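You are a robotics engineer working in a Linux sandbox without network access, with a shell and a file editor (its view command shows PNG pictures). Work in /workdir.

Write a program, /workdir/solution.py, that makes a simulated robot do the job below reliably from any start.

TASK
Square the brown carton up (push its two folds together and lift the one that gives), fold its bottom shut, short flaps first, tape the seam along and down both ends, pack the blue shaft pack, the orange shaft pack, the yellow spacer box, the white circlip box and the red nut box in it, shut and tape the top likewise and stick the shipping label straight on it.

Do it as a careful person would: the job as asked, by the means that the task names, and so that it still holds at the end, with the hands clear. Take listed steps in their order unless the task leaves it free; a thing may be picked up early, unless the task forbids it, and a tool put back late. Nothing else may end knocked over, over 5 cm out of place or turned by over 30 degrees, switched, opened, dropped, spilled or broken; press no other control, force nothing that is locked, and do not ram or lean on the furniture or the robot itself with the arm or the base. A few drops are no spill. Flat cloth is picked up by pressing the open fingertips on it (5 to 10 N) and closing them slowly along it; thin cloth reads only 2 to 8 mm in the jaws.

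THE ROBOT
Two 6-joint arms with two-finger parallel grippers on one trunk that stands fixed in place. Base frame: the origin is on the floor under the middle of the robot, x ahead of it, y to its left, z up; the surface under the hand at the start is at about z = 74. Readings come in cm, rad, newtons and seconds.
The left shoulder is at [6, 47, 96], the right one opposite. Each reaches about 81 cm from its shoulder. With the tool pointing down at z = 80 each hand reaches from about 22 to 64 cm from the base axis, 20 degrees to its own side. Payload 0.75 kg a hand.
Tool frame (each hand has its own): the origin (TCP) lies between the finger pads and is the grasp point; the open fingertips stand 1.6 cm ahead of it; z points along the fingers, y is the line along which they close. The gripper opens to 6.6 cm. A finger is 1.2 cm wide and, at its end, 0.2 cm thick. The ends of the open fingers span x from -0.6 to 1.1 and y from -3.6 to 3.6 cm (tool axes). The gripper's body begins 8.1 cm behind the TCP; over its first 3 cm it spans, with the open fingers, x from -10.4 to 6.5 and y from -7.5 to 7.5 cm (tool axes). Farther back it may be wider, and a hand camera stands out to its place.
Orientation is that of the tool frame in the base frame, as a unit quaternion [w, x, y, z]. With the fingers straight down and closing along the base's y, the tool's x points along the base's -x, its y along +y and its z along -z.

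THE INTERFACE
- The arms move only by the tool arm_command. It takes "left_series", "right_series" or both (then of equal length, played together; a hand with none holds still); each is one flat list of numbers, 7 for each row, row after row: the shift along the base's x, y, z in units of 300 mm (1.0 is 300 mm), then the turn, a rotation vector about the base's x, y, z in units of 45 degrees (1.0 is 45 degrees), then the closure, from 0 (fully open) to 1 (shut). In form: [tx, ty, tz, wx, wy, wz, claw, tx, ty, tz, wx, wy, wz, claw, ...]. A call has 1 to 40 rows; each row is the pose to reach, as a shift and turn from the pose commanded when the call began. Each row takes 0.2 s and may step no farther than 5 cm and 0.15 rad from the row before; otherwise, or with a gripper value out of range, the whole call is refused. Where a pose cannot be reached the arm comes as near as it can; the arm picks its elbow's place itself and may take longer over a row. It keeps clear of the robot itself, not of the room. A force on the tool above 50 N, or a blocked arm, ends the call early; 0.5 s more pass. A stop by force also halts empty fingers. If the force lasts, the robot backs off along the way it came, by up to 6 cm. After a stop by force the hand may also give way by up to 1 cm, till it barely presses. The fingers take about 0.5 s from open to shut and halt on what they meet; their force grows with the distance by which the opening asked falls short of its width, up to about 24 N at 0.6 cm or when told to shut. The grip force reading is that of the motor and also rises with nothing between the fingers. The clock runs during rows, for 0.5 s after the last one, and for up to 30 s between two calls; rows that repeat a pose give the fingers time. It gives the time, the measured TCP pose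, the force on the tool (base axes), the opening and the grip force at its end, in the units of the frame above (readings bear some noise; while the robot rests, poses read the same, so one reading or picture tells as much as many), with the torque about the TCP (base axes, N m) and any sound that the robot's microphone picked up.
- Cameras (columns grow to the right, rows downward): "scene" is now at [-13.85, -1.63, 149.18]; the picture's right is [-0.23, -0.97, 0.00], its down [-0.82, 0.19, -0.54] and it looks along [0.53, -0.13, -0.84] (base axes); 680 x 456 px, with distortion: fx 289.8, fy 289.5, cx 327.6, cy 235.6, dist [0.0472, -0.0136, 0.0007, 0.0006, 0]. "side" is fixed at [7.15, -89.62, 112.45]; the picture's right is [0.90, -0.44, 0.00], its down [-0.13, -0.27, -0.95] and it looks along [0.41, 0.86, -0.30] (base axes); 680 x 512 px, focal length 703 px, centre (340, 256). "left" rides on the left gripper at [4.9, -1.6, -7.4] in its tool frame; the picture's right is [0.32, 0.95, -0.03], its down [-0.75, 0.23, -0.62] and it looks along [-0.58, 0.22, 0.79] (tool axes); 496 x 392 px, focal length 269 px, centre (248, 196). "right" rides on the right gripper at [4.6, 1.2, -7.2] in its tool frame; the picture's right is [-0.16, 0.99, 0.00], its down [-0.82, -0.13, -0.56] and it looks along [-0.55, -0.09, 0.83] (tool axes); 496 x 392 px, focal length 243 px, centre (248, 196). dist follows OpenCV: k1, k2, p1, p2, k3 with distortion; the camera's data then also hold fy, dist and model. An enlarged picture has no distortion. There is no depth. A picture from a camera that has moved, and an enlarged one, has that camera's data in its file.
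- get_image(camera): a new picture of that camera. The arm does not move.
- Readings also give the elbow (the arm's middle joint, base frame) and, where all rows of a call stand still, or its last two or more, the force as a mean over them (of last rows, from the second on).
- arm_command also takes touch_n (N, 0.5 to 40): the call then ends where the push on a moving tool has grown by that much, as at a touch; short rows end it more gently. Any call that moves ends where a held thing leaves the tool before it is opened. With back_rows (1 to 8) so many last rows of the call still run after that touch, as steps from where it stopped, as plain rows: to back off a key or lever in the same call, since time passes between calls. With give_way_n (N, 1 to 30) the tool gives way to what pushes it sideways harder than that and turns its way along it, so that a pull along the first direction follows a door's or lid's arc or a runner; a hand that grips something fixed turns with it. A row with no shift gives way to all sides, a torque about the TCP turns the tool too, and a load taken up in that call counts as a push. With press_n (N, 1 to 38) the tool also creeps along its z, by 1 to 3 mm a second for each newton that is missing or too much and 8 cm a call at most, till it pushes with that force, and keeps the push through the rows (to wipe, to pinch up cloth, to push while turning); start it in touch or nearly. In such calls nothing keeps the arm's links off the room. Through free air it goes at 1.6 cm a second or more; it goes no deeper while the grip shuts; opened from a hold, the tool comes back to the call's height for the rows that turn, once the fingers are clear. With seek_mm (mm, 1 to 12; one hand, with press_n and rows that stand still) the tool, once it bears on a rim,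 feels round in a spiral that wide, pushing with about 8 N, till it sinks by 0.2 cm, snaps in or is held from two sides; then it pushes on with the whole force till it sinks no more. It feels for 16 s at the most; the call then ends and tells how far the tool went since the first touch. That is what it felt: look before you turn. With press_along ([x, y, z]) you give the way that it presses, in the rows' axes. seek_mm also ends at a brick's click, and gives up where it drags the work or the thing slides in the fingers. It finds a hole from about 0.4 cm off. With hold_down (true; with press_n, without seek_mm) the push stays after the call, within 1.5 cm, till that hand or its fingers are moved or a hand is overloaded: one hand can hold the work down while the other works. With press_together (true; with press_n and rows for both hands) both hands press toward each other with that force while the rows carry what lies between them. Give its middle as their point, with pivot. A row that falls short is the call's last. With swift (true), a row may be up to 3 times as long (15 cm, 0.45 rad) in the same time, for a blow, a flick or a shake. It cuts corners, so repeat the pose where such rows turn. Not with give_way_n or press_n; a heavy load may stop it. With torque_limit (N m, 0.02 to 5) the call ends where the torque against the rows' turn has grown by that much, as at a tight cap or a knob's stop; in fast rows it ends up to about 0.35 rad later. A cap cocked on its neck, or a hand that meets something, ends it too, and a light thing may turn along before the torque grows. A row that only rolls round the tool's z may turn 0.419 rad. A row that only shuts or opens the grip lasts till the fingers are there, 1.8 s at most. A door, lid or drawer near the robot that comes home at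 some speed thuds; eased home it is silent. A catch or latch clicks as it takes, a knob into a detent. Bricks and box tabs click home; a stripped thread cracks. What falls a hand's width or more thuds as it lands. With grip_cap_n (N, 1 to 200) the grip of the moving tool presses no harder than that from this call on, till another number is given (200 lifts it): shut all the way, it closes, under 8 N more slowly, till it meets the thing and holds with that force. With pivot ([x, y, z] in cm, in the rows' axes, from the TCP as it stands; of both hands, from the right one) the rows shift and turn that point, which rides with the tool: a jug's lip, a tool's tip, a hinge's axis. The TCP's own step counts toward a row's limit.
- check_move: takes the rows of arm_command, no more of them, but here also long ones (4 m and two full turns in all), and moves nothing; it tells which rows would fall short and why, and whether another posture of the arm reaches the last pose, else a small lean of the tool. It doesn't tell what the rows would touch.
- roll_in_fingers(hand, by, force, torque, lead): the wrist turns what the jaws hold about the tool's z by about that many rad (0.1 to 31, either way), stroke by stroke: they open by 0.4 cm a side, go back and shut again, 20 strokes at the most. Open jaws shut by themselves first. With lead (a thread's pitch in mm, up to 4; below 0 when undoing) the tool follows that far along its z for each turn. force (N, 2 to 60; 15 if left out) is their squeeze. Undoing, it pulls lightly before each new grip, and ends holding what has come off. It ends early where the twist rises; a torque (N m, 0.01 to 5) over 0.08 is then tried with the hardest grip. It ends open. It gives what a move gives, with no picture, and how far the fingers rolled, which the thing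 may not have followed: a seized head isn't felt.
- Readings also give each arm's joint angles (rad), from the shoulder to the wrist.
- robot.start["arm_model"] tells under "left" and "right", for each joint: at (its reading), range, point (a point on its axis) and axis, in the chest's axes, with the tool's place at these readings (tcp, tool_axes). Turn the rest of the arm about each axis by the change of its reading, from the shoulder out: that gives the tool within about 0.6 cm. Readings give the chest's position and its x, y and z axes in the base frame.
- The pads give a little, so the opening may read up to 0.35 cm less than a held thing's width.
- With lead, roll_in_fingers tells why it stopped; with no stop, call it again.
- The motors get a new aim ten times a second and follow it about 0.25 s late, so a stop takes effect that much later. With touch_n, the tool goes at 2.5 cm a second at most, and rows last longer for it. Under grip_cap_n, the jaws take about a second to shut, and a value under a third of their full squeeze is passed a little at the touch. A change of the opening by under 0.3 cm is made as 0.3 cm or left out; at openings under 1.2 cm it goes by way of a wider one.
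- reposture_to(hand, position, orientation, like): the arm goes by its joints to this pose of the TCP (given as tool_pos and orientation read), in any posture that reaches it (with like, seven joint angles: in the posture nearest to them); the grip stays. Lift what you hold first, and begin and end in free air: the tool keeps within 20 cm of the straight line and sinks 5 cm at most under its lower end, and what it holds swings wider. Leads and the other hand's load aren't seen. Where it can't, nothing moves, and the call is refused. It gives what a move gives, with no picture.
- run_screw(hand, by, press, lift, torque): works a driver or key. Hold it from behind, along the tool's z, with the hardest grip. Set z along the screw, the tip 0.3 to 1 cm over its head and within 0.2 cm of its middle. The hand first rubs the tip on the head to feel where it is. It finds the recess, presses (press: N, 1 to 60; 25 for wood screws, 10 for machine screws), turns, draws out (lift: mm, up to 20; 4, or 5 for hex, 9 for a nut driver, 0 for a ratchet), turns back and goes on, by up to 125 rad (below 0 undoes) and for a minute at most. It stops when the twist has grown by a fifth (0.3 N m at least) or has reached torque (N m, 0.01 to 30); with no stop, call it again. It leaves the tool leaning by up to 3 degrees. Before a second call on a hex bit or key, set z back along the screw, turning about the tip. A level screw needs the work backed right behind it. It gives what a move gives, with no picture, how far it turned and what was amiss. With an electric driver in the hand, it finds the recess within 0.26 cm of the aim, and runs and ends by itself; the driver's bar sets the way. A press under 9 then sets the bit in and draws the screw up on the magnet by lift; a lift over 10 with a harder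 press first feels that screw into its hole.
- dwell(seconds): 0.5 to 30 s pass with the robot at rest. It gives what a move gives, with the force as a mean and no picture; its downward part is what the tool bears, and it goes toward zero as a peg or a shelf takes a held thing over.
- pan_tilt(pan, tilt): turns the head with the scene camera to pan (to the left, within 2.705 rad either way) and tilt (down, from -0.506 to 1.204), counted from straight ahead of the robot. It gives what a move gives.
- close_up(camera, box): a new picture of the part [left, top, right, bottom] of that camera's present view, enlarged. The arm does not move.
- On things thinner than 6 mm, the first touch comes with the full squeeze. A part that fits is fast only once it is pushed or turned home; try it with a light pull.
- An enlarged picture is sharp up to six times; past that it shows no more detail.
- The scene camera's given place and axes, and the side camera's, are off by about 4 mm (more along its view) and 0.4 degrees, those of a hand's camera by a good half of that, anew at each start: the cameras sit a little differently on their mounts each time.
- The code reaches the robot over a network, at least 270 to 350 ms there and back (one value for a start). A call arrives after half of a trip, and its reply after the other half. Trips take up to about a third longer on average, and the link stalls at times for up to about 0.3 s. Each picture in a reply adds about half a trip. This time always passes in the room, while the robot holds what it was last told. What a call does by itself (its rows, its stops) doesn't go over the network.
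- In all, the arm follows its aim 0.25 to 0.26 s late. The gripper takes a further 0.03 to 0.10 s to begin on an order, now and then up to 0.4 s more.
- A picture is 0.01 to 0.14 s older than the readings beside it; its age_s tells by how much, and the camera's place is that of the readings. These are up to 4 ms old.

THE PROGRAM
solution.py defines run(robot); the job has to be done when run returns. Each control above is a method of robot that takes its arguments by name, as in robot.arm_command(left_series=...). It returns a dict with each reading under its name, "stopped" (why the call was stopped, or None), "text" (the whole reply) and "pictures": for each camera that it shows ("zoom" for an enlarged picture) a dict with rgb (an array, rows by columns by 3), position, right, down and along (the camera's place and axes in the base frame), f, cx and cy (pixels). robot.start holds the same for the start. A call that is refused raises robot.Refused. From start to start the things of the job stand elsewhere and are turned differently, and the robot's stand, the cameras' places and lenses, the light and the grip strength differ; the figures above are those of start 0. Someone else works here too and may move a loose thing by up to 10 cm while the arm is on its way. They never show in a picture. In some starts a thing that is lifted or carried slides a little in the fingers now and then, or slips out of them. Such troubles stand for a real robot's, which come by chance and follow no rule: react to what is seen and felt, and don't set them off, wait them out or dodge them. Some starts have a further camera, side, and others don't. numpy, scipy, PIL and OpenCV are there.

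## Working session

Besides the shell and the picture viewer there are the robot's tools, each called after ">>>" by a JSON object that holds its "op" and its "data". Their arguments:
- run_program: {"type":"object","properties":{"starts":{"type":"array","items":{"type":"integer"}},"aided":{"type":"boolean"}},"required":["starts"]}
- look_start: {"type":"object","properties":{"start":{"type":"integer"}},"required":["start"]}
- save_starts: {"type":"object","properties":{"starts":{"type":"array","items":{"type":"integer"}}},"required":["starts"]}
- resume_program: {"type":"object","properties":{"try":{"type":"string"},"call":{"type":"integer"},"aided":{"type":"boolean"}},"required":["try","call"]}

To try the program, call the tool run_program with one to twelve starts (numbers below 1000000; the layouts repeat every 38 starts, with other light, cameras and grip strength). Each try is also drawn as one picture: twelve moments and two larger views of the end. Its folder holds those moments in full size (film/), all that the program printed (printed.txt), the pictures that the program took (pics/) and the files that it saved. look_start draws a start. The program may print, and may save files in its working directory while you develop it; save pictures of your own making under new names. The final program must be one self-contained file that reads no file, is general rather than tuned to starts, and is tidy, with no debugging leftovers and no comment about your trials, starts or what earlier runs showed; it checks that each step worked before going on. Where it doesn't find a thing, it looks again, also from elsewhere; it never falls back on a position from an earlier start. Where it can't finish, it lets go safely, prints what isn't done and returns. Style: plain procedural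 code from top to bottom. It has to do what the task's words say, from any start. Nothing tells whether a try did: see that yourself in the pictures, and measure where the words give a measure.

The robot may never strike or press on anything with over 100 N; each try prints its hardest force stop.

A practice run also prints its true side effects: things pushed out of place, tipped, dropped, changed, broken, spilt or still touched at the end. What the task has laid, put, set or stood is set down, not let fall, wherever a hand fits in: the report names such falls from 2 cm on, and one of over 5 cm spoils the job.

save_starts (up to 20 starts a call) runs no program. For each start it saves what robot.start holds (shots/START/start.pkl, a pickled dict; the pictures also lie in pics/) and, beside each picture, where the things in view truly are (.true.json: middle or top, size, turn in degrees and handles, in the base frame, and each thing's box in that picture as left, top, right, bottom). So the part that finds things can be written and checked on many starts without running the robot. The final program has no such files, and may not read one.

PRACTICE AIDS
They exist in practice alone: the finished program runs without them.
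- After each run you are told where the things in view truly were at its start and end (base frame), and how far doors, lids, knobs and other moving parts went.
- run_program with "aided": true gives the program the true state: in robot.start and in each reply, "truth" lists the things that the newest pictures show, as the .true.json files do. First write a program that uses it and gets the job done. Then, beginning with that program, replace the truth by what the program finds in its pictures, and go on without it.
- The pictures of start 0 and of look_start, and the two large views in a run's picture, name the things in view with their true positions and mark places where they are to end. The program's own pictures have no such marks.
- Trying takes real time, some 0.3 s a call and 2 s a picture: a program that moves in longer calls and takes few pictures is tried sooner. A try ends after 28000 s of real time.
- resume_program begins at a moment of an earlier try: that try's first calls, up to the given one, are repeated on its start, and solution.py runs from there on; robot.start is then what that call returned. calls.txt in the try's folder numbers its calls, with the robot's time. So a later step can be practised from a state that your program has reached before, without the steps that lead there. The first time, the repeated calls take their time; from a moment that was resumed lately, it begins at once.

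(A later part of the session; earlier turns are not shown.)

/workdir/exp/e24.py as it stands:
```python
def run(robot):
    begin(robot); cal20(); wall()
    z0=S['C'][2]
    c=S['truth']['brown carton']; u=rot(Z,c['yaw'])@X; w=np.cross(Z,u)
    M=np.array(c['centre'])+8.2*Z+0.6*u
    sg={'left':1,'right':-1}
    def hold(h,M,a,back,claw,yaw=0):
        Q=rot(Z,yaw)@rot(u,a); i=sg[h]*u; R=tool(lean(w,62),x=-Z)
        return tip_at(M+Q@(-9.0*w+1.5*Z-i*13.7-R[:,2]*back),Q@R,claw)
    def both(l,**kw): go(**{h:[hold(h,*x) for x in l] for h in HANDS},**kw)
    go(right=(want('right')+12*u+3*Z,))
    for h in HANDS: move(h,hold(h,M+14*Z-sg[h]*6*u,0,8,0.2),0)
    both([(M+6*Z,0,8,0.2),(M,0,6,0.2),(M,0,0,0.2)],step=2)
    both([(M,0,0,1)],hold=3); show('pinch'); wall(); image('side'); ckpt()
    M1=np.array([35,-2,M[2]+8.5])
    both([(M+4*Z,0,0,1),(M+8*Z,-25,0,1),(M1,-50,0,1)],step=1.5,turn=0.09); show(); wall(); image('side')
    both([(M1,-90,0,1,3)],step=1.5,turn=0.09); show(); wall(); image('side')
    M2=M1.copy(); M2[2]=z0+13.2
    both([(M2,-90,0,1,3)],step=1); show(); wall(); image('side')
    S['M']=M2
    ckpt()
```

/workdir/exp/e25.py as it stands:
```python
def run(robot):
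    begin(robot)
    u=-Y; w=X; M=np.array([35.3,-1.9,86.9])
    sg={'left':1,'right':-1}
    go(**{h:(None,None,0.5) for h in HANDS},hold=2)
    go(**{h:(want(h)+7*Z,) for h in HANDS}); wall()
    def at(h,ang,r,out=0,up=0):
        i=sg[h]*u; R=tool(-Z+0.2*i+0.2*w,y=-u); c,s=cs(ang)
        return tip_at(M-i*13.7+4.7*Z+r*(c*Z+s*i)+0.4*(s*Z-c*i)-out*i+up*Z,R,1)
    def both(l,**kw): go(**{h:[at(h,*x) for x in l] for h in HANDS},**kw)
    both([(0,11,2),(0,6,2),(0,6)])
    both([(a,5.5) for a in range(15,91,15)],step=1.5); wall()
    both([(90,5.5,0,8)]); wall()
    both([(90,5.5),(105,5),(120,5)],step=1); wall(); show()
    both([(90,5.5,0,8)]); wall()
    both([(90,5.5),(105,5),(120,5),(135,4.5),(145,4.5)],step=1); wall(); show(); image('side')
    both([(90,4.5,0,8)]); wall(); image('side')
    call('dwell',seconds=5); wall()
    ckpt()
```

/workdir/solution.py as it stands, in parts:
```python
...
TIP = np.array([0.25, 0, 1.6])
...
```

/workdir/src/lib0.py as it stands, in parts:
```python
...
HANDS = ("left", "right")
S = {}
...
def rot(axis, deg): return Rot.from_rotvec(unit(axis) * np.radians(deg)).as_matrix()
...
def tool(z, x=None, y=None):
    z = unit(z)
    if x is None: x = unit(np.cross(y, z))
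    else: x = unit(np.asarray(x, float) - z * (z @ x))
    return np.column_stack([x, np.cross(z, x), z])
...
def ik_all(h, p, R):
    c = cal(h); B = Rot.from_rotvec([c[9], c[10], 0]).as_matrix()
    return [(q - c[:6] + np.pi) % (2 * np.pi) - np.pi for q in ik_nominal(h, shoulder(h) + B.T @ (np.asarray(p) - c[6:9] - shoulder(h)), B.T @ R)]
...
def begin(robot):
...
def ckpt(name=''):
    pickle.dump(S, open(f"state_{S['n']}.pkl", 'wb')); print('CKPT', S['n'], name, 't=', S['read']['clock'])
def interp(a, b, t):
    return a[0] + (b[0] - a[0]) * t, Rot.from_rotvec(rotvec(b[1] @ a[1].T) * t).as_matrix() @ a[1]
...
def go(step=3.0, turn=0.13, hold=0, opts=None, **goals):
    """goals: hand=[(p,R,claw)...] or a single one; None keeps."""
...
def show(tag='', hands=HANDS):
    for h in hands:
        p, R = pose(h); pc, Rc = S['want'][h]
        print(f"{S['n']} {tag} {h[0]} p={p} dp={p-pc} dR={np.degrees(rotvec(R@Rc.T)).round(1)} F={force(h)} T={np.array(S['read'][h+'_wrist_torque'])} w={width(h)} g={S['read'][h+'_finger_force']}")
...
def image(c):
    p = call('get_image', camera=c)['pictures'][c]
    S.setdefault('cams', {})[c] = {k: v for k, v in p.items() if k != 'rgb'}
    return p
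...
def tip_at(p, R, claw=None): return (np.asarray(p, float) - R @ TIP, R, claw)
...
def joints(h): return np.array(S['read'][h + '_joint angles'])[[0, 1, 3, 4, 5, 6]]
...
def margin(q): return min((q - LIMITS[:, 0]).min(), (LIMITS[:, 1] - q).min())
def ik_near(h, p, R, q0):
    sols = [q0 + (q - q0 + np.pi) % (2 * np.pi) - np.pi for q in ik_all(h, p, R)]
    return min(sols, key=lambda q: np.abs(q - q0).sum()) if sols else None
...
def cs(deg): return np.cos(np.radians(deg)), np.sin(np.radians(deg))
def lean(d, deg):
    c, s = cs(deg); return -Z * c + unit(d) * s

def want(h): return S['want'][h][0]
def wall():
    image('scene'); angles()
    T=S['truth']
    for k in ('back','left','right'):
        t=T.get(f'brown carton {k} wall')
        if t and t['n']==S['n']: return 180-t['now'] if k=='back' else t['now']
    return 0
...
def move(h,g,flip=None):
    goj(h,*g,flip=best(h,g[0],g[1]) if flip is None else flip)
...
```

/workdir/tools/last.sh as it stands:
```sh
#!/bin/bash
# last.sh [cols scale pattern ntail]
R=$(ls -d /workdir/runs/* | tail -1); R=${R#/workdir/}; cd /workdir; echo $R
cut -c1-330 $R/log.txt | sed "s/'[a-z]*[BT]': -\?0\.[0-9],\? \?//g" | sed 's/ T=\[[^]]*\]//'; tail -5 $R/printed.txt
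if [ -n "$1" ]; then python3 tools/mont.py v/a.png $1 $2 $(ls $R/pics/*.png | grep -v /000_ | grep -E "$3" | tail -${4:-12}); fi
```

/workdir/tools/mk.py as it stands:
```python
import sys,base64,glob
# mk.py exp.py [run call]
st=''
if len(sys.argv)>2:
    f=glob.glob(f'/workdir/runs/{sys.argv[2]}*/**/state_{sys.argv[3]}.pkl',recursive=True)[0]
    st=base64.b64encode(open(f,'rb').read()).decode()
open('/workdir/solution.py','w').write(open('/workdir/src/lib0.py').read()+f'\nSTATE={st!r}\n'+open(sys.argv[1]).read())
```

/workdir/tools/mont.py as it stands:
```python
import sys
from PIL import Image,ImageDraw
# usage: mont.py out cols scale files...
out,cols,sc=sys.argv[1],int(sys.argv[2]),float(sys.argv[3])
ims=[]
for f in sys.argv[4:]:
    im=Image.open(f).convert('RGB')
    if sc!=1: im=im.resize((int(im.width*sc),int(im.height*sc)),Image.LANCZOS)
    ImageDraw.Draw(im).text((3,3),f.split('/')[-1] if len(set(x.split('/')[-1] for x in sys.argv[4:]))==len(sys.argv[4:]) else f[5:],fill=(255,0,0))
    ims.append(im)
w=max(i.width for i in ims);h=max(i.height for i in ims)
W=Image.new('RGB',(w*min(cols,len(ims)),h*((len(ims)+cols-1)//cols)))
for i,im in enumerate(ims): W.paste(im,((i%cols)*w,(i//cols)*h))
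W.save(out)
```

View /workdir/v/a.png

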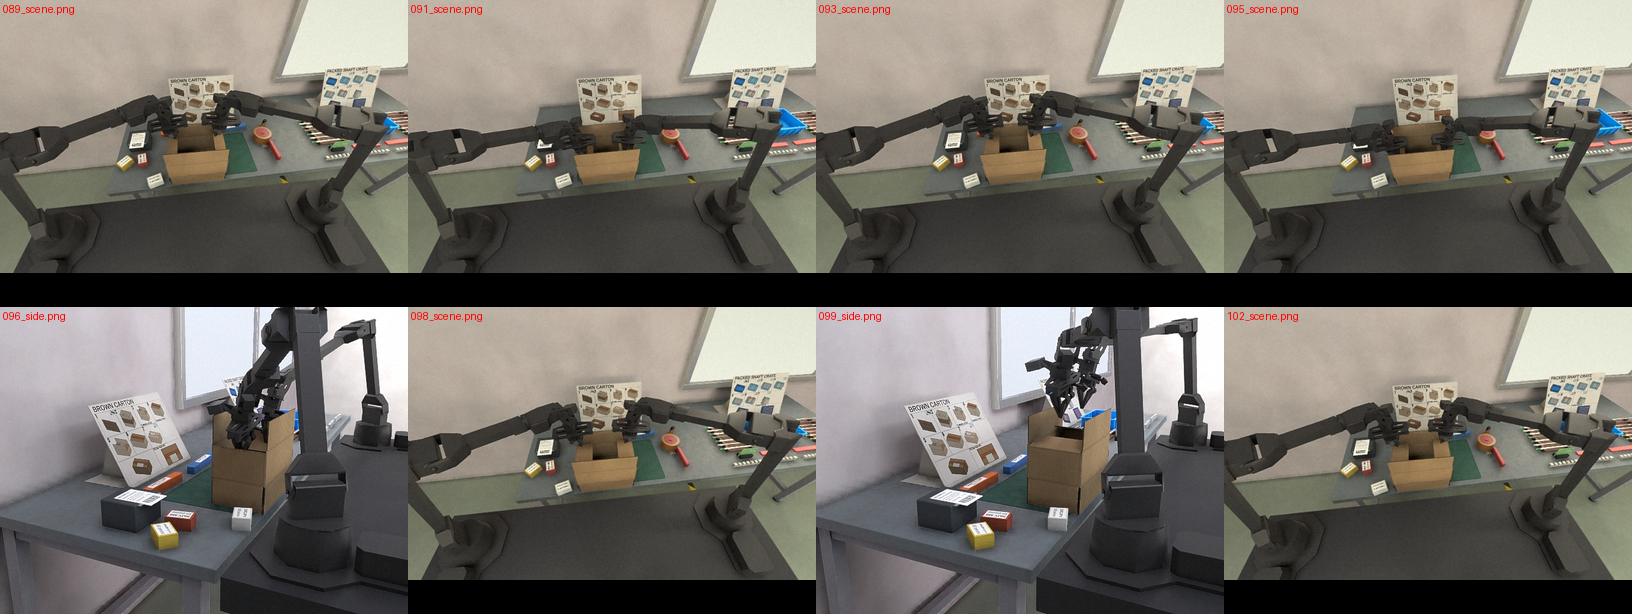

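```bash
cd /workdir && cat > exp/e26.py <<'EOF'
def run(robot):
    begin(robot)
    u=-Y; w=X; M=np.array([35.2,-2.2,86.9])
    sg={'left':1,'right':-1}
    def at(h,ang,r,out=0,up=0):
        i=sg[h]*w; R=tool(lean(sg[h]*u,40),x=-w); c,s=cs(ang)
        return tip_at(M-i*8.2-sg[h]*u*1.5+5.1*Z+r*(c*Z+s*i)+0.3*(s*Z-c*i)-(0.6+out)*i+up*Z,R,1)
    def both(l,**kw): go(**{h:[at(h,*x) for x in l] for h in HANDS},**kw)
    both([(0,12,2),(0,6.5,2),(0,6.5)])
    both([(a,6) for a in range(15,46,15)],step=1.5); wall()
    both([(a,6) for a in range(60,91,15)],step=1.5); wall(); show(); image('side')
    both([(105,6)],step=1); wall(); show()
    both([(120,6)],step=1); wall(); show(); image('side')
    both([(90,6),(60,6),(30,6),(30,6,0,6)]); wall(); image('side')
    go(right=(want('right')+20*u+5*Z,))
    ckpt()
    R=tool(lean(u,30),y=w)
    go(left=[tip_at(M-8*u+15*Z,R,0)]); show()
    go(left=[tip_at(M-8*u+5.0*Z,R,0)],step=1.5); wall(); show(); image('side'); image('left')
    ckpt()
EOF
python3 tools/mk.py exp/e26.py 031 79 && python3 tools/dry.py 20 v | tail -4; ls exp; grep -l "tape gun" exp/*
```

```text
94 right [ 40.93 -24.86 110.88] [ 0.26 -0.01  1.59  0.7   1.38  0.19]
95 left [ 35.55   6.52 105.04] [ 0.75  0.18  1.48  0.56  1.07 -0.95]
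96 left [35.68  6.51 94.16] [ 0.75  0.28  1.72  0.67  0.79 -1.12]
dry ok
e1.py
e10.py
e11.py
e12.py
e13.py
e14.py
e15.py
e16.py
e17.py
e18.py
e19.py
e2.py
e20.py
e21.py
e22.py
e23.py
e24.py
e25.py
e26.py
e3.py
e4.py
e5.py
e6.py
e7.py
e8.py
e9.py
exp/e3.py
exp/e4.py
exp/e5.py
```

```bash
cd /workdir; ls runs | tail -3; tail -22 solution.py | cut -c1-200; echo; cat exp/e4.py | head -40
```

```text
029_start20
030_start20
031_start20

STATE='gASVtywAAAAAAAB9lCiMAW6US0+MBXRydXRolH2UKIwMYnJvd24gY2FydG9ulH2UKIwEbmFtZZSMDGJyb3duIGNhcnRvbpSMBmNlbnRyZZRdlChHQDsAAAAAAABHv/5mZmZmZmZHQFWzMzMzMzNljARzaXpllF2UKEdAOwAAAAAAAEdAJDMzMzMzM0c/2ZmZm
def run(robot):
    begin(robot)
    u=-Y; w=X; M=np.array([35.2,-2.2,86.9])
    sg={'left':1,'right':-1}
    def at(h,ang,r,out=0,up=0):
        i=sg[h]*w; R=tool(lean(sg[h]*u,40),x=-w); c,s=cs(ang)
        return tip_at(M-i*8.2-sg[h]*u*1.5+5.1*Z+r*(c*Z+s*i)+0.3*(s*Z-c*i)-(0.6+out)*i+up*Z,R,1)
    def both(l,**kw): go(**{h:[at(h,*x) for x in l] for h in HANDS},**kw)
    both([(0,12,2),(0,6.5,2),(0,6.5)])
    both([(a,6) for a in range(15,46,15)],step=1.5); wall()
    both([(a,6) for a in range(60,91,15)],step=1.5); wall(); show(); image('side')
    both([(105,6)],step=1); wall(); show()
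    both([(120,6)],step=1); wall(); show(); image('side')
    both([(90,6),(60,6),(30,6),(30,6,0,6)]); wall(); image('side')
    go(right=(want('right')+20*u+5*Z,))
    ckpt()
    R=tool(lean(u,30),y=w)
    go(left=[tip_at(M-8*u+15*Z,R,0)]); show()
    go(left=[tip_at(M-8*u+5.0*Z,R,0)],step=1.5); wall(); show(); image('side'); image('left')
    ckpt()

def run(robot):
    begin(robot)
    # tool x=-a, z=-c, y = z cross x = c x a = -b
    ROL=np.array([-19.0,-3.3,0.8])
    def G_(p,t):
        R=rot(-X,t)@tool(X,x=Z)
        return (np.array(p)-R@ROL,R)
    go(right=([36,-45,110],))
    goj('right',*G_([37,-30,88],30),flip=1); show('',['right']); print(joints('right'))
    image('side'); thing('red tape gun')
    go(right=G_([37,-30,79],30),hold=2); show('',['right'])
    zoom('side',[37,-28,78],10)
    ckpt()
    for k in range(6):
        go(right=G_([37,-30,78-0.6*k],30),hold=2); show('',['right'])
    zoom('side',[37,-28,78],10); thing('red tape gun')
    ckpt()
    go(right=G_([37,-18,75],30),step=0.8,hold=2); show('',['right'])
    zoom('side',[37,-24,78],12); thing('red tape gun'); angles()
    ckpt()
    go(right=G_([37,-14,81],30),step=0.8,hold=2); show('',['right'])
    zoom('side',[37,-20,78],14); thing('red tape gun'); angles()
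    go(right=G_([37,-14,90],30),step=0.8,hold=2); show('',['right'])
    zoom('side',[37,-20,82],16); thing('red tape gun'); angles()
    ckpt()
```

>>> {"op": "resume_program", "data": {"try": "031_start20", "call": 79, "aided": true}}

```text
start 20: the program crashed; ended at 141 s after 4 calls; force stops 1, the hardest at 50 N; side effects: ct carton back bottom is still touched; ct carton front bottom is still touched; picture: runs/032_start20/film.png
truly, at the start (base frame, cm): brown carton middle [44.3, -0.7, 74.1], turned -92.0 degrees; blue shaft pack middle [64.3, -24.6, 75.1], turned -84.0 degrees; brown carton inside top [39.8, -0.5, 82.2], turned -92.0 degrees; orange shaft pack middle [63.7, 7.4, 75.1], turned -90.0 degrees; yellow spacer box middle [42.9, 37.6, 75.4], turned 138.0 degrees; white circlip box middle [30.3, 18.5, 75.4], turned 103.0 degrees; red nut box middle [43.8, 28.4, 75.4], turned 12.0 degrees; shipping label middle [54.1, 31.2, 81.2], turned -89.0 degrees; brown carton left bottom flap middle [35.8, 5.2, 74.7], turned to 0.0 degrees (shut 90.0, open 0.0); label feeder middle [56.7, 31.2, 77.4], turned -89.0 degrees; brown carton left wall middle [44.5, 4.8, 74.7], turned to 2.0 degrees (shut 90.0, open 0.0); brown carton front bottom flap middle [35.2, -0.3, 74.1], turned to 0.0 degrees (shut 90.0, open 0.0); brown carton back bottom flap middle [34.6, -16.3, 75.0], turned to 0.0 degrees (shut 90.0, open 0.0); brown carton left top flap middle [53.2, 4.5, 74.7], turned to 0.0 degrees (shut 90.0, open 0.0); brown carton back wall middle [43.7, -16.6, 75.0], turned to 178.0 degrees (shut 90.0, open 0.0); brown carton front top flap middle [53.4, -1.0, 74.1], turned to 0.0 degrees (shut 90.0, open 0.0)
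truly, at the end (base frame, cm): brown carton middle [27.3, -3.2, 86.7], turned -105.0 degrees; blue shaft pack middle [64.3, -24.6, 75.1], turned -84.0 degrees; brown carton inside top [35.1, -5.4, 91.3], turned -105.0 degrees; orange shaft pack middle [63.7, 7.4, 75.1], turned -90.0 degrees; yellow spacer box middle [42.9, 37.6, 75.4], turned 138.0 degrees; white circlip box middle [29.9, 20.1, 75.4], turned 108.0 degrees; red nut box middle [43.8, 28.4, 75.4], turned 12.0 degrees; shipping label middle [54.1, 31.2, 81.2], turned -89.0 degrees; brown carton back bottom flap middle [42.4, -7.5, 96.1], turned to 6.9 degrees (shut 90.0, open 0.0); brown carton front bottom flap middle [27.9, -3.4, 95.8], turned to 11.3 degrees (shut 90.0, open 0.0); brown carton back wall middle [43.1, -7.7, 87.0], turned to 90.6 degrees (shut 90.0, open 0.0); brown carton left bottom flap middle [37.6, 3.9, 92.3], turned to 79.3 degrees (shut 90.0, open 0.0); brown carton right bottom flap middle [32.6, -14.9, 92.6], turned to 74.5 degrees (shut 90.0, open 0.0); brown carton left wall middle [38.8, 7.8, 86.9], turned to 89.4 degrees (shut 90.0, open 0.0); brown carton right wall middle [31.6, -18.7, 86.9], turned to 89.4 degrees (shut 90.0, open 0.0); brown carton back top flap middle [43.1, -7.7, 77.9], turned to 1.5 degrees (shut 90.0, open 0.0)
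truly, parts that move: brown carton left bottom flap turns from 90 (shut) to 0 (open) degrees: 0 at the start, -0.4 to 144 on the way, 79.3 at the end; brown carton left wall turns from 90 (shut) to 0 (open) degrees: 2 at the start, 2 to 90.5 on the way, 89.4 at the end; brown carton front bottom flap turns from 90 (shut) to 0 (open) degrees: 0 at the start, -0.5 to 11.5 on the way, 11.3 at the end; brown carton back bottom flap turns from 90 (shut) to 0 (open) degrees: 0 at the start, 0 to 7.9 on the way, 6.9 at the end; brown carton left top flap turns from 90 (shut) to 0 (open) degrees: 0 at the start, 0 to 0 on the way, 0 at the end; brown carton back wall turns from 90 (shut) to 0 (open) degrees: 178 at the start, 89.5 to 178 on the way, 90.6 at the end; brown carton front top flap turns from 90 (shut) to 0 (open) degrees: 0 at the start, -7.2 to 0 on the way, -7.2 at the end; brown carton right bottom flap turns from 90 (shut) to 0 (open) degrees: -0.2 at the start, -0.2 to 134 on the way, 74.5 at the end
Traceback (most recent call last):
  File "solution.py", line 234, in run
    both([(a,6) for a in range(60,91,15)],step=1.5); wall(); show(); image('side')
    ~~~~^^^^^^^^^^^^^^^^^^^^^^^^^^^^^^^^^^^^^^^^^^^
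  File "solution.py", line 231, in both
    def both(l,**kw): go(**{h:[at(h,*x) for x in l] for h in HANDS},**kw)
                      ~~^^^^^^^^^^^^^^^^^^^^^^^^^^^^^^^^^^^^^^^^^^^^^^^^^
  File "solution.py", line 122, in go
    return play(paths, **(opts or {}))
  File "solution.py", line 102, in play
    if r['stopped'] and 'its limit' in r['stopped']: raise RuntimeError(r['stopped'])
                                                     ^^^^^^^^^^^^^^^^^^^^^^^^^^^^^^^^
RuntimeError: stopped in row 6 (left hand): the force on the tool passed its limit at 50 N (the readings are from after the stop); the commanded pose is now the measured one
```

```bash
cd /workdir && tools/last.sh 4 0.6 'side|scene|left' 8; cat exp/e3.py
```

```text
runs/032_start20
82  carton [27.0, -2.5, 86.8] -104.0 89  {'backB': 7.9, 'backwall': 90.6, 'frontB': 11.5, 'frontT': -7.2, 'leftB': 79.2, 'leftwall': 89.4, 'rightB': 73.9, 'rightwall': 89.4}
  ! 83 ['stopped in row 6 (left hand): the force on the tool passed its limit at 50 N (the readings are from after the stop); the commanded pose is now the measured one']
    return play(paths, **(opts or {}))
  File "solution.py", line 102, in play
    if r['stopped'] and 'its limit' in r['stopped']: raise RuntimeError(r['stopped'])
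                                                     ^^^^^^^^^^^^^^^^^^^^^^^^^^^^^^^^
RuntimeError: stopped in row 6 (left hand): the force on the tool passed its limit at 50 N (the readings are from after the stop); the commanded pose is now the measured one
def run(robot):
    begin(robot)
    call('pan_tilt',pan=-0.1,tilt=0.9)
    go(left=([32,35,104],DOWN),right=([32,-50,106],DOWN),step=4.5)
    image('right')
    g=S['truth']['red tape gun']; C=np.array(g['centre']); a=rot(Z,g['yaw'])@X; b=np.cross(a,Z)
    P=C-4.5*a+1.8*b
    R=tool(-Z,x=-a)
    go(right=(P+10*Z,R,0.3)); show('',['right'])
    go(right=(P-1.0*Z,R),step=1.5,hold=1); show('',['right'])
    image('right')
    go(right=(None,None,1.0),hold=3); show('',['right'])
    image('right'); thing('red tape gun')
    ckpt()
    go(right=(P+12*Z,R),step=1.0,hold=3); show('',['right'])
    image('right'); thing('red tape gun'); image('side')
    ckpt()
    R2=tool(X,x=Z)
    go(right=[([36,-40,105],tool(-Z,x=-X)),([38,-25,105],R2)],step=2.0,turn=0.1,hold=3); show('',['right']); print(joints('right'))
    image('right'); thing('red tape gun'); image('side'); image('scene'); zoom('side',[38,-25,105],8)
    ckpt()
```

View /workdir/v/a.png

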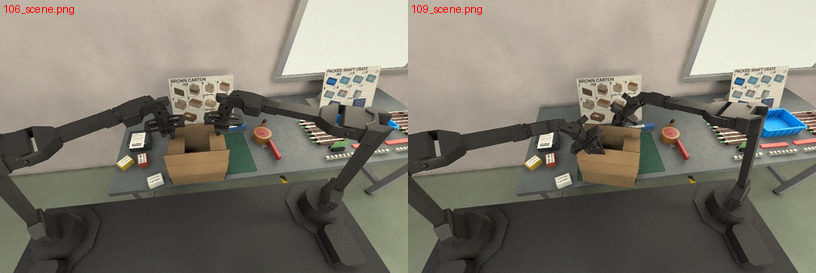

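```bash
cd /workdir && cat > exp/e26.py <<'EOF'
def run(robot):
    begin(robot)
    u=-Y; w=X; M=np.array([35.2,-2.2,86.9])
    sg={'left':1,'right':-1}
    def at(h,ang,r,out=0,up=0):
        i=sg[h]*u; R=tool(-Z+(0.2 if ang<100 else -0.1)*i+0.25*w,y=-u); c,s=cs(ang)
        return tip_at(M-i*13.7+4.7*Z+r*(c*Z+s*i)+0.4*(s*Z-c*i)-out*i+up*Z,R,1)
    def both(l,**kw): go(**{h:[at(h,*x) for x in l] for h in HANDS},**kw)
    both([(90,4),(105,4),(120,4),(135,3.5),(150,3.5),(160,3.5),(170,3.5)],step=1); wall(); show()
    both([(135,3.5),(90,4.5,0,8)]); wall(); ckpt()
    T=S['truth']; M=(np.array(T['brown carton left wall']['centre'])+T['brown carton right wall']['centre'])/2
    def at(h,ang,r,out=0,up=0):
        i=sg[h]*w; R=tool(lean(sg[h]*u,40),x=-w); c,s=cs(ang)
        return tip_at(M-i*8.2-sg[h]*u*np.interp(ang,[0,45,90],[-1,0.5,2])+5.1*Z+r*(c*Z+s*i)+0.3*(s*Z-c*i)-(0.6+out)*i+up*Z,R,1)
    both([(0,12,2),(0,6.5,2),(0,6.5)])
    both([(a,6) for a in range(15,46,15)],step=1.5); wall()
    if S['truth']['brown carton front bottom flap']['now']<25: return
    both([(a,6) for a in range(60,91,15)],step=1.5); wall(); show(); image('side')
    both([(100,6)],step=1); wall(); show()
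    both([(90,6),(60,6),(30,6),(30,6,0,6)]); wall(); image('side')
    go(right=(want('right')+20*u+5*Z,))
    ckpt()
    R=tool(lean(u,30),y=w)
    go(left=[tip_at(M-8*u+15*Z,R,0)]); show()
    go(left=[tip_at(M-8*u+5.0*Z,R,0)],step=1.5); wall(); show(); image('side'); image('left')
    ckpt()
EOF
python3 tools/mk.py exp/e26.py 031 79 && python3 tools/dry.py 20 | tail -4
```

```text
dry ok
```

>>> {"op": "resume_program", "data": {"try": "031_start20", "call": 79, "aided": true}}

```text
start 20: the program ran to its end; ended at 167 s after 21 calls; force stops 0; side effects: ct carton back bottom is still touched; ct carton front bottom is still touched; picture: runs/033_start20/film.png
truly, at the start (base frame, cm): brown carton middle [44.3, -0.7, 74.1], turned -92.0 degrees; blue shaft pack middle [64.3, -24.6, 75.1], turned -84.0 degrees; brown carton inside top [39.8, -0.5, 82.2], turned -92.0 degrees; orange shaft pack middle [63.7, 7.4, 75.1], turned -90.0 degrees; yellow spacer box middle [42.9, 37.6, 75.4], turned 138.0 degrees; white circlip box middle [30.3, 18.5, 75.4], turned 103.0 degrees; red nut box middle [43.8, 28.4, 75.4], turned 12.0 degrees; shipping label middle [54.1, 31.2, 81.2], turned -89.0 degrees; brown carton left bottom flap middle [35.8, 5.2, 74.7], turned to 0.0 degrees (shut 90.0, open 0.0); label feeder middle [56.7, 31.2, 77.4], turned -89.0 degrees; brown carton left wall middle [44.5, 4.8, 74.7], turned to 2.0 degrees (shut 90.0, open 0.0); brown carton front bottom flap middle [35.2, -0.3, 74.1], turned to 0.0 degrees (shut 90.0, open 0.0); brown carton back bottom flap middle [34.6, -16.3, 75.0], turned to 0.0 degrees (shut 90.0, open 0.0); brown carton left top flap middle [53.2, 4.5, 74.7], turned to 0.0 degrees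 (shut 90.0, open 0.0); brown carton back wall middle [43.7, -16.6, 75.0], turned to 178.0 degrees (shut 90.0, open 0.0); brown carton front top flap middle [53.4, -1.0, 74.1], turned to 0.0 degrees (shut 90.0, open 0.0)
truly, at the end (base frame, cm): brown carton middle [22.0, 1.3, 86.1], turned -106.0 degrees; blue shaft pack middle [64.3, -24.6, 75.1], turned -84.0 degrees; orange shaft pack middle [63.7, 7.4, 75.1], turned -90.0 degrees; yellow spacer box middle [42.9, 37.6, 75.4], turned 138.0 degrees; white circlip box middle [29.9, 20.1, 75.4], turned 108.0 degrees; red nut box middle [43.8, 28.4, 75.4], turned 12.0 degrees; shipping label middle [54.1, 31.2, 81.2], turned -89.0 degrees; brown carton left bottom flap middle [31.9, 8.0, 91.6], turned to 88.9 degrees (shut 90.0, open 0.0); brown carton back bottom flap middle [37.7, -4.1, 96.3], turned to -13.8 degrees (shut 90.0, open 0.0); brown carton left wall middle [33.5, 11.9, 86.9], turned to 87.7 degrees (shut 90.0, open 0.0); brown carton front bottom flap middle [24.7, 0.4, 93.6], turned to 58.1 degrees (shut 90.0, open 0.0); brown carton back wall middle [37.4, -3.8, 87.2], turned to 92.2 degrees (shut 90.0, open 0.0); brown carton left top flap middle [34.2, 11.8, 78.2], turned to 1.0 degrees (shut 90.0, open 0.0); brown carton right bottom flap middle [26.8, -10.5, 91.4], turned to 86.4 degrees (shut 90.0, open 0.0); brown carton back top flap middle [38.1, -3.9, 78.1], turned to -0.3 degrees (shut 90.0, open 0.0); brown carton front top flap middle [22.7, 1.3, 77.0], turned to 0.8 degrees (shut 90.0, open 0.0)
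truly, parts that move: brown carton left bottom flap turns from 90 (shut) to 0 (open) degrees: 0 at the start, 0 to 161.2 on the way, 88.9 at the end; brown carton left wall turns from 90 (shut) to 0 (open) degrees: 2 at the start, 2 to 90.2 on the way, 87.7 at the end; brown carton front bottom flap turns from 90 (shut) to 0 (open) degrees: 0 at the start, -1.5 to 72.9 on the way, 58.1 at the end; brown carton back bottom flap turns from 90 (shut) to 0 (open) degrees: 0 at the start, -13.8 to 14.5 on the way, -13.8 at the end; brown carton left top flap turns from 90 (shut) to 0 (open) degrees: 0 at the start, 0 to 1 on the way, 1 at the end; brown carton back wall turns from 90 (shut) to 0 (open) degrees: 178 at the start, 89.8 to 178 on the way, 92.2 at the end; brown carton front top flap turns from 90 (shut) to 0 (open) degrees: 0 at the start, 0 to 3.2 on the way, 0.8 at the end; brown carton right bottom flap turns from 90 (shut) to 0 (open) degrees: 73.5 at the start, 73.5 to 158.1 on the way, 86.4 at the end
```

```bash
cd /workdir && tools/last.sh 4 0.6 'side|scene|left' 8
```

```text
runs/033_start20
81  carton [26.6, -2.0, 86.8] -90.0 89  {'backwall': 92.5, 'leftB': 161.2, 'leftwall': 87.5, 'rightB': 158.1, 'rightwall': 87.5}
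81  l p=[34.81  9.75 90.08] dp=[-0.25 -0.6   0.25] dR=[-1.  -0.3 -0.2] F=[  6.2 -16.3   1.4] w=0.0 g=23.2
81  r p=[ 34.82 -14.1   90.09] dp=[-0.23  0.64  0.26] dR=[ 0.9 -0.2  0.1] F=[ 6.5 16.3  0.1] w=0.0 g=23.1
83  carton [26.7, -1.9, 86.8] -90.0 89  {'backwall': 92.4, 'frontB': -1.5, 'leftB': 89.8, 'leftwall': 87.6, 'rightB': 92.4, 'rightwall': 87.6}
CKPT 83  t= 140.9
86  carton [25.5, -0.8, 86.7] -98.0 88  {'backB': 14.5, 'backwall': 91.6, 'frontB': 45.8, 'frontT': 3.2, 'leftB': 88.9, 'leftwall': 88.4, 'rightB': 85.4, 'rightwall': 88.4}
88  carton [22.0, 2.4, 86.8] -109.0 89  {'backB': 6.0, 'backT': -1.1, 'backwall': 92.4, 'frontB': 68.2, 'leftB': 89.2, 'leftwall': 87.6, 'rightB': 87.5, 'rightwall': 87.6}
88  l p=[32.39  0.64 94.09] dp=[-0.01 -0.19  0.56] dR=[-0.6  0.2  0.2] F=[ 1.9 -3.9  9. ] w=0.0 g=23.3
88  r p=[38.2  -5.24 93.89] dp=[ 0.2  -0.01  0.37] dR=[ 0.4 -0.2 -0.4] F=[2.8 2.2 6. ] w=0.0 g=22.8
91  carton [22.0, 2.4, 86.8] -109.0 89  {'backB': 5.8, 'backwall': 92.4, 'frontB': 72.9, 'leftB': 89.3, 'leftwall': 87.6, 'rightB': 88.0, 'rightwall': 87.6}
91  l p=[32.58  0.66 93.58] dp=[ 0.22 -0.16  1.11] dR=[-1.2 -0.8 -0. ] F=[ 1.6 -4.  13.8] w=0.0 g=23.7
91  r p=[38.42 -5.13 93.5 ] dp=[0.38 0.1  1.02] dR=[ 1.1  0.3 -1.3] F=[ 2.5  1.5 13.3] w=0.0 g=23.6
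93  carton [23.6, 1.6, 86.8] -110.0 89  {'backB': 1.7, 'backwall': 89.8, 'frontB': 38.5, 'frontT': 1.2, 'leftB': 88.8, 'leftwall': 90.2, 'rightB': 86.4, 'rightwall': 90.2}
CKPT 95  t= 158.8
96  l p=[ 35.     6.47 103.11] dp=[ 0.05  0.09 -0.3 ] dR=[0.6 0.3 0.1] F=[ 8.8 -9.   1.7] w=6.6 g=0.1
96  r p=[ 41.25 -23.31 109.47] dp=[-0.01 -0.09 -0.1 ] dR=[-0.1  0.2  0.1] F=[11.7  3.7  3.1] w=0.0 g=23.6
98  carton [22.0, 1.3, 86.1] -106.0 86  {'backB': -13.5, 'backwall': 92.3, 'frontB': 57.9, 'leftB': 88.9, 'leftT': 1.0, 'leftwall': 87.7, 'rightB': 86.4}
98  l p=[35.55  5.96 95.37] dp=[ 0.6  -0.43  1.96] dR=[-2.3 -1.6  0.5] F=[ 5.4 -3.1 19. ] w=6.37 g=0.1
98  r p=[ 41.25 -23.31 109.47] dp=[-0.01 -0.09 -0.1 ] dR=[-0.1  0.2  0.1] F=[11.2  4.5  2.5] w=0.0 g=23.8
CKPT 100  t= 164.7
```

View /workdir/v/a.png

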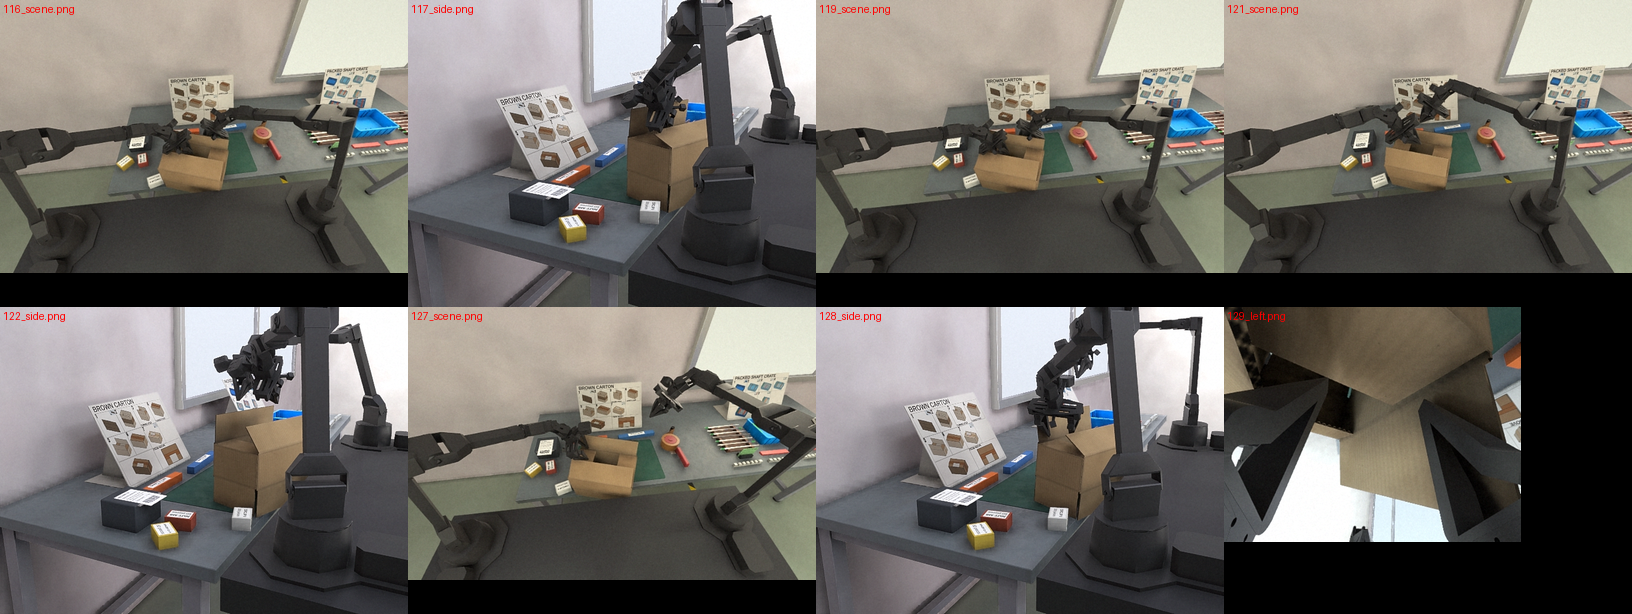

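```bash
cd /workdir && cat >> src/lib0.py <<'EOF'
def frame():
    T=S['truth']; c=T['brown carton']; u=rot(Z,c['yaw'])@X
    if u[1]>0: u=-u
    l,r=np.array(T['brown carton left wall']['centre']),np.array(T['brown carton right wall']['centre'])
    return (l+r)/2,u,np.cross(Z,u)
def claw_for(wd): return 1-wd/6.6
EOF
cat > exp/e27.py <<'EOF'
def run(robot):
    begin(robot); M,u,w=frame()
    def far(beta,wd,tw,tz,back=0):
        c,s=cs(beta); e=c*Z-s*w; n=c*w+s*Z; cg,sg=cs(50)
        R=tool(-(cg*e+sg*u),x=u)
        return tip_at(M+9*u+tw*w+(5.1+tz)*Z+n*wd/2-back*R[:,2]-0.6*R[:,0],R,claw_for(wd))
    RL=tool(-Z+0.5*u+0.3*w,y=-u)
    go(left=[tip_at(M-9*u-2*w+12*Z,RL,1),tip_at(M-9*u-2*w+8*Z,RL,1)],right=[far(20,5,6,12),far(35,5,6,3)]); image('side'); image('right')
    go(left=tip_at(M-9*u-2*w+4.0*Z,RL,1),right=far(40,5,6.3,-1.0),step=1); wall()
    go(right=[far(45,wd,tw,-1.0) for wd,tw in ((4.3,6.4),(3.6,6.5),(2.9,6.6),(2.2,6.8),(1.5,7.2))],hold=1); wall(); image('side')
    go(right=[far(50,1.5,6.8,0.4),far(52,0.4,7.0,0.7)],step=0.6); go(right=(None,None,1),hold=2); wall(); show(); image('side'); ckpt()
    def near(tw,tz,tilt,uu=-4):
        R=rot(u,tilt)@tool(lean(u,35),y=w)
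        return tip_at(M+uu*u+tw*w+(5.1+tz)*Z+3.3*R[:,1]-0.6*R[:,0],R,0)
    go(left=[(want('left')+10*Z,),near(-10.5,10,20),near(-10.5,5.5,20)])
    go(left=[near(-6,5.3,20),near(-3.4,4.0,20),near(-3.4,3.8,0)],step=1); wall(); show(); image('side')
    go(right=[far(52,1.2,6.8,0.5)],hold=1); go(right=[far(52,1.2,6.8,0.5,10)],step=1.5); wall()
    go(left=near(-3.4,-0.5,0),step=1); wall(); show(); image('side'); image('left'); ckpt()
EOF
python3 tools/mk.py exp/e27.py 031 79 && python3 tools/dry.py 20 v| tail -14
```

```text
80 left [32.96  7.63 96.74] [0.91 0.1  1.86 0.24 0.62 0.78]
80 right [ 42.32 -11.84  97.74] [ 0.6   0.14  2.02  1.55  0.44 -2.55]Traceback (most recent call last):
  File "/workdir/tools/dry.py", line 21, in <module>
    m.run(Rb()); print('dry ok')
    ~~~~~^^^^^^
  File "/workdir/solution.py", line 238, in run
    go(left=tip_at(M-9*u-2*w+4.0*Z,RL,1),right=far(40,5,6.3,-1.0),step=1); wall()
    ~~^^^^^^^^^^^^^^^^^^^^^^^^^^^^^^^^^^^^^^^^^^^^^^^^^^^^^^^^^^^^^^^^^^^
  File "/workdir/solution.py", line 122, in go
    return play(paths, **(opts or {}))
  File "/workdir/solution.py", line 75, in play
    if q1 is None or margin(q1) < 0.02: raise RuntimeError(f'unreachable {h} row {k}/{n} {p} {q1} from {q}')
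                                        ^^^^^^^^^^^^^^^^^^^^^^^^^^^^^^^^^^^^^^^^^^^^^^^^^^^^^^^^^^^^^^^^^^^^
RuntimeError: unreachable right row 3/4 [ 42.34 -11.88  93.89] [ 0.61  0.22  2.1   2.    0.44 -3.09] from [ 0.61  0.2   2.08  1.88  0.43 -2.95]
```

>>> {"op": "resume_program", "data": {"try": "031_start20", "call": 79, "aided": true}}

```text
start 20: the program crashed; ended at 139 s after 3 calls; force stops 0; side effects: none; picture: runs/034_start20/film.png
truly, at the start (base frame, cm): brown carton middle [44.3, -0.7, 74.1], turned -92.0 degrees; blue shaft pack middle [64.3, -24.6, 75.1], turned -84.0 degrees; brown carton inside top [39.8, -0.5, 82.2], turned -92.0 degrees; orange shaft pack middle [63.7, 7.4, 75.1], turned -90.0 degrees; yellow spacer box middle [42.9, 37.6, 75.4], turned 138.0 degrees; white circlip box middle [30.3, 18.5, 75.4], turned 103.0 degrees; red nut box middle [43.8, 28.4, 75.4], turned 12.0 degrees; shipping label middle [54.1, 31.2, 81.2], turned -89.0 degrees; brown carton left bottom flap middle [35.8, 5.2, 74.7], turned to 0.0 degrees (shut 90.0, open 0.0); label feeder middle [56.7, 31.2, 77.4], turned -89.0 degrees; brown carton left wall middle [44.5, 4.8, 74.7], turned to 2.0 degrees (shut 90.0, open 0.0); brown carton front bottom flap middle [35.2, -0.3, 74.1], turned to 0.0 degrees (shut 90.0, open 0.0); brown carton back bottom flap middle [34.6, -16.3, 75.0], turned to 0.0 degrees (shut 90.0, open 0.0); brown carton left top flap middle [53.2, 4.5, 74.7], turned to 0.0 degrees (shut 90.0, open 0.0); brown carton back wall middle [43.7, -16.6, 75.0], turned to 178.0 degrees (shut 90.0, open 0.0); brown carton front top flap middle [53.4, -1.0, 74.1], turned to 0.0 degrees (shut 90.0, open 0.0)
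truly, at the end (base frame, cm): brown carton middle [27.0, -1.9, 86.8], turned -90.0 degrees; blue shaft pack middle [64.3, -24.6, 75.1], turned -84.0 degrees; brown carton inside top [35.1, -1.9, 91.4], turned -90.0 degrees; orange shaft pack middle [63.7, 7.4, 75.1], turned -90.0 degrees; yellow spacer box middle [42.9, 37.6, 75.4], turned 138.0 degrees; white circlip box middle [29.9, 20.1, 75.4], turned 108.0 degrees; red nut box middle [43.8, 28.4, 75.4], turned 12.0 degrees; shipping label middle [54.1, 31.2, 81.2], turned -89.0 degrees; brown carton left bottom flap middle [35.0, 7.5, 92.4], turned to 79.2 degrees (shut 90.0, open 0.0); brown carton right bottom flap middle [35.3, -12.0, 92.8], turned to 73.5 degrees (shut 90.0, open 0.0); brown carton back bottom flap middle [43.3, -2.5, 96.2], turned to -0.0 degrees (shut 90.0, open 0.0); brown carton left wall middle [35.2, 11.5, 86.9], turned to 87.6 degrees (shut 90.0, open 0.0); brown carton front bottom flap middle [26.9, -1.9, 96.0], turned to -0.5 degrees (shut 90.0, open 0.0); brown carton right wall middle [35.2, -15.9, 86.9], turned to 87.6 degrees (shut 90.0, open 0.0); brown carton back wall middle [43.4, -2.5, 87.0], turned to 92.4 degrees (shut 90.0, open 0.0); brown carton left top flap middle [35.3, 11.5, 78.2], turned to 0.0 degrees (shut 90.0, open 0.0)
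truly, parts that move: brown carton left bottom flap turns from 90 (shut) to 0 (open) degrees: 0 at the start, 0 to 79.2 on the way, 79.2 at the end; brown carton left wall turns from 90 (shut) to 0 (open) degrees: 2 at the start, 2 to 87.6 on the way, 87.6 at the end; brown carton front bottom flap turns from 90 (shut) to 0 (open) degrees: 0 at the start, -0.5 to 0 on the way, -0.5 at the end; brown carton back bottom flap turns from 90 (shut) to 0 (open) degrees: 0 at the start, 0 to 0 on the way, -0 at the end; brown carton left top flap turns from 90 (shut) to 0 (open) degrees: 0 at the start, 0 to 0 on the way, 0 at the end; brown carton back wall turns from 90 (shut) to 0 (open) degrees: 178 at the start, 92.4 to 178 on the way, 92.4 at the end; brown carton front top flap turns from 90 (shut) to 0 (open) degrees: 0 at the start, 0 to 0 on the way, 0 at the end; brown carton right bottom flap turns from 90 (shut) to 0 (open) degrees: 73.5 at the start, 73.5 to 73.5 on the way, 73.5 at the end
Traceback (most recent call last):
  File "solution.py", line 238, in run
    go(left=tip_at(M-9*u-2*w+4.0*Z,RL,1),right=far(40,5,6.3,-1.0),step=1); wall()
    ~~^^^^^^^^^^^^^^^^^^^^^^^^^^^^^^^^^^^^^^^^^^^^^^^^^^^^^^^^^^^^^^^^^^^
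  File "solution.py", line 122, in go
    return play(paths, **(opts or {}))
  File "solution.py", line 75, in play
    if q1 is None or margin(q1) < 0.02: raise RuntimeError(f'unreachable {h} row {k}/{n} {p} {q1} from {q}')
                                        ^^^^^^^^^^^^^^^^^^^^^^^^^^^^^^^^^^^^^^^^^^^^^^^^^^^^^^^^^^^^^^^^^^^^
RuntimeError: unreachable right row 3/4 [ 42.34 -11.88  93.89] [ 0.61  0.22  2.1   2.    0.44 -3.09] from [ 0.61  0.2   2.08  1.88  0.43 -2.95]
```

```bash
cd /workdir && tools/last.sh 4 0.6 'side|right|left' 8
```

```text
runs/034_start20
    return play(paths, **(opts or {}))
  File "solution.py", line 75, in play
    if q1 is None or margin(q1) < 0.02: raise RuntimeError(f'unreachable {h} row {k}/{n} {p} {q1} from {q}')
                                        ^^^^^^^^^^^^^^^^^^^^^^^^^^^^^^^^^^^^^^^^^^^^^^^^^^^^^^^^^^^^^^^^^^^^
RuntimeError: unreachable right row 3/4 [ 42.34 -11.88  93.89] [ 0.61  0.22  2.1   2.    0.44 -3.09] from [ 0.61  0.2   2.08  1.88  0.43 -2.95]
```

View /workdir/v/a.png

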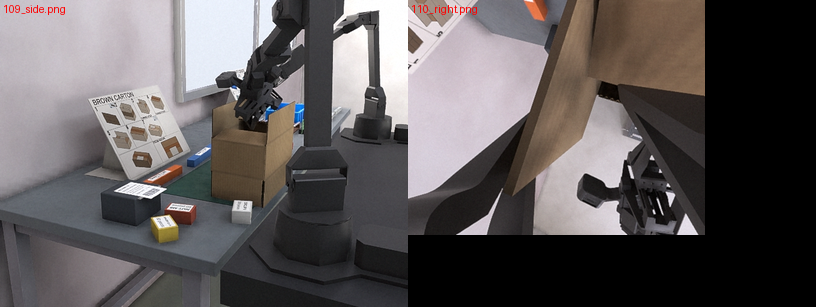

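```bash
cd /workdir && cat >> src/lib0.py <<'EOF'
def branch(h,path):
    sc=[]
    for q in ik_all(h,*path[0][:2]):
        m=margin(q); cost=np.abs(q-joints(h)).sum()
        for a,b in zip(path,path[1:]):
            for t in np.linspace(0.1,1,10):
                q1=ik_near(h,*interp(a,b,t),q)
                if q1 is None: raise RuntimeError(f'far {h} {a[0]} {b[0]}')
                q=q1; m=min(m,margin(q))
        sc.append(min(m,0.3)*100-cost)
    return int(np.argmax(sc))
def enter(h,path): move(h,path[0],branch(h,path))
EOF
python3 - <<'EOF'
s=open('/workdir/exp/e27.py').read()
s=s.replace("    go(left=[tip_at(M-9*u-2*w+12*Z","    enter('right',[far(20,5,6,12),far(35,5,6,3),far(40,5,6.3,-1),far(55,1,7,0),far(55,1,7,0,10)])\n    go(left=[tip_at(M-9*u-2*w+12*Z")
s=s.replace("go(left=[(want('left')+10*Z,),near(-10.5,10,20),near(-10.5,5.5,20)])","go(left=(want('left')+13*Z,)); enter('left',[near(-10.5,11,20),near(-10.5,5.5,20),near(-3.4,4,20),near(-3.4,-1,0)]); go(left=near(-10.5,5.5,20))")
open('/workdir/exp/e27.py','w').write(s)
EOF
python3 tools/mk.py exp/e27.py 031 79 && python3 tools/dry.py 20 v| tail -14
```

```text
81 right [ 42.41 -11.9   97.71] [ 0.6   0.14  2.02 -1.59 -0.43  0.59]
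84 left [33.1   7.7  92.72] [0.91 0.16 1.93 0.26 0.49 0.76]
84 right [ 42.36 -11.84  93.83] [ 0.61  0.22  2.1  -1.12 -0.44  0.04]
86 right [ 42.15 -11.8   93.01] [ 0.63  0.25  2.15 -0.82 -0.48 -0.31]
89 right [ 41.08 -11.88  94.19] [ 0.67  0.2   2.21 -0.59 -0.51 -0.6 ]
90 right [ 41.08 -11.88  94.19] [ 0.67  0.2   2.21 -0.59 -0.51 -0.6 ]
93 left [ 32.79   7.8  108.  ] [ 0.9  -0.01  1.62  0.21  0.92  0.81]
94 left [ 26.94   2.63 107.86] [ 1.09 -0.03  1.72  0.14  0.69 -0.6 ]
95 left [ 27.27   2.34 100.71] [ 1.09  0.05  1.85  0.14  0.51 -0.59]
96 left [35.79  2.01 99.13] [ 0.8   0.3   1.54  0.7   0.84 -1.05]
99 right [ 41.27 -11.8   95.11] [ 0.67  0.19  2.2  -0.61 -0.51 -0.58]
100 right [ 36.11 -19.81  99.04] [ 0.54 -0.17  2.48 -0.9  -0.51 -0.35]
102 left [35.79  2.27 94.13] [ 0.8   0.35  1.64  0.76  0.73 -1.14]
dry ok
```

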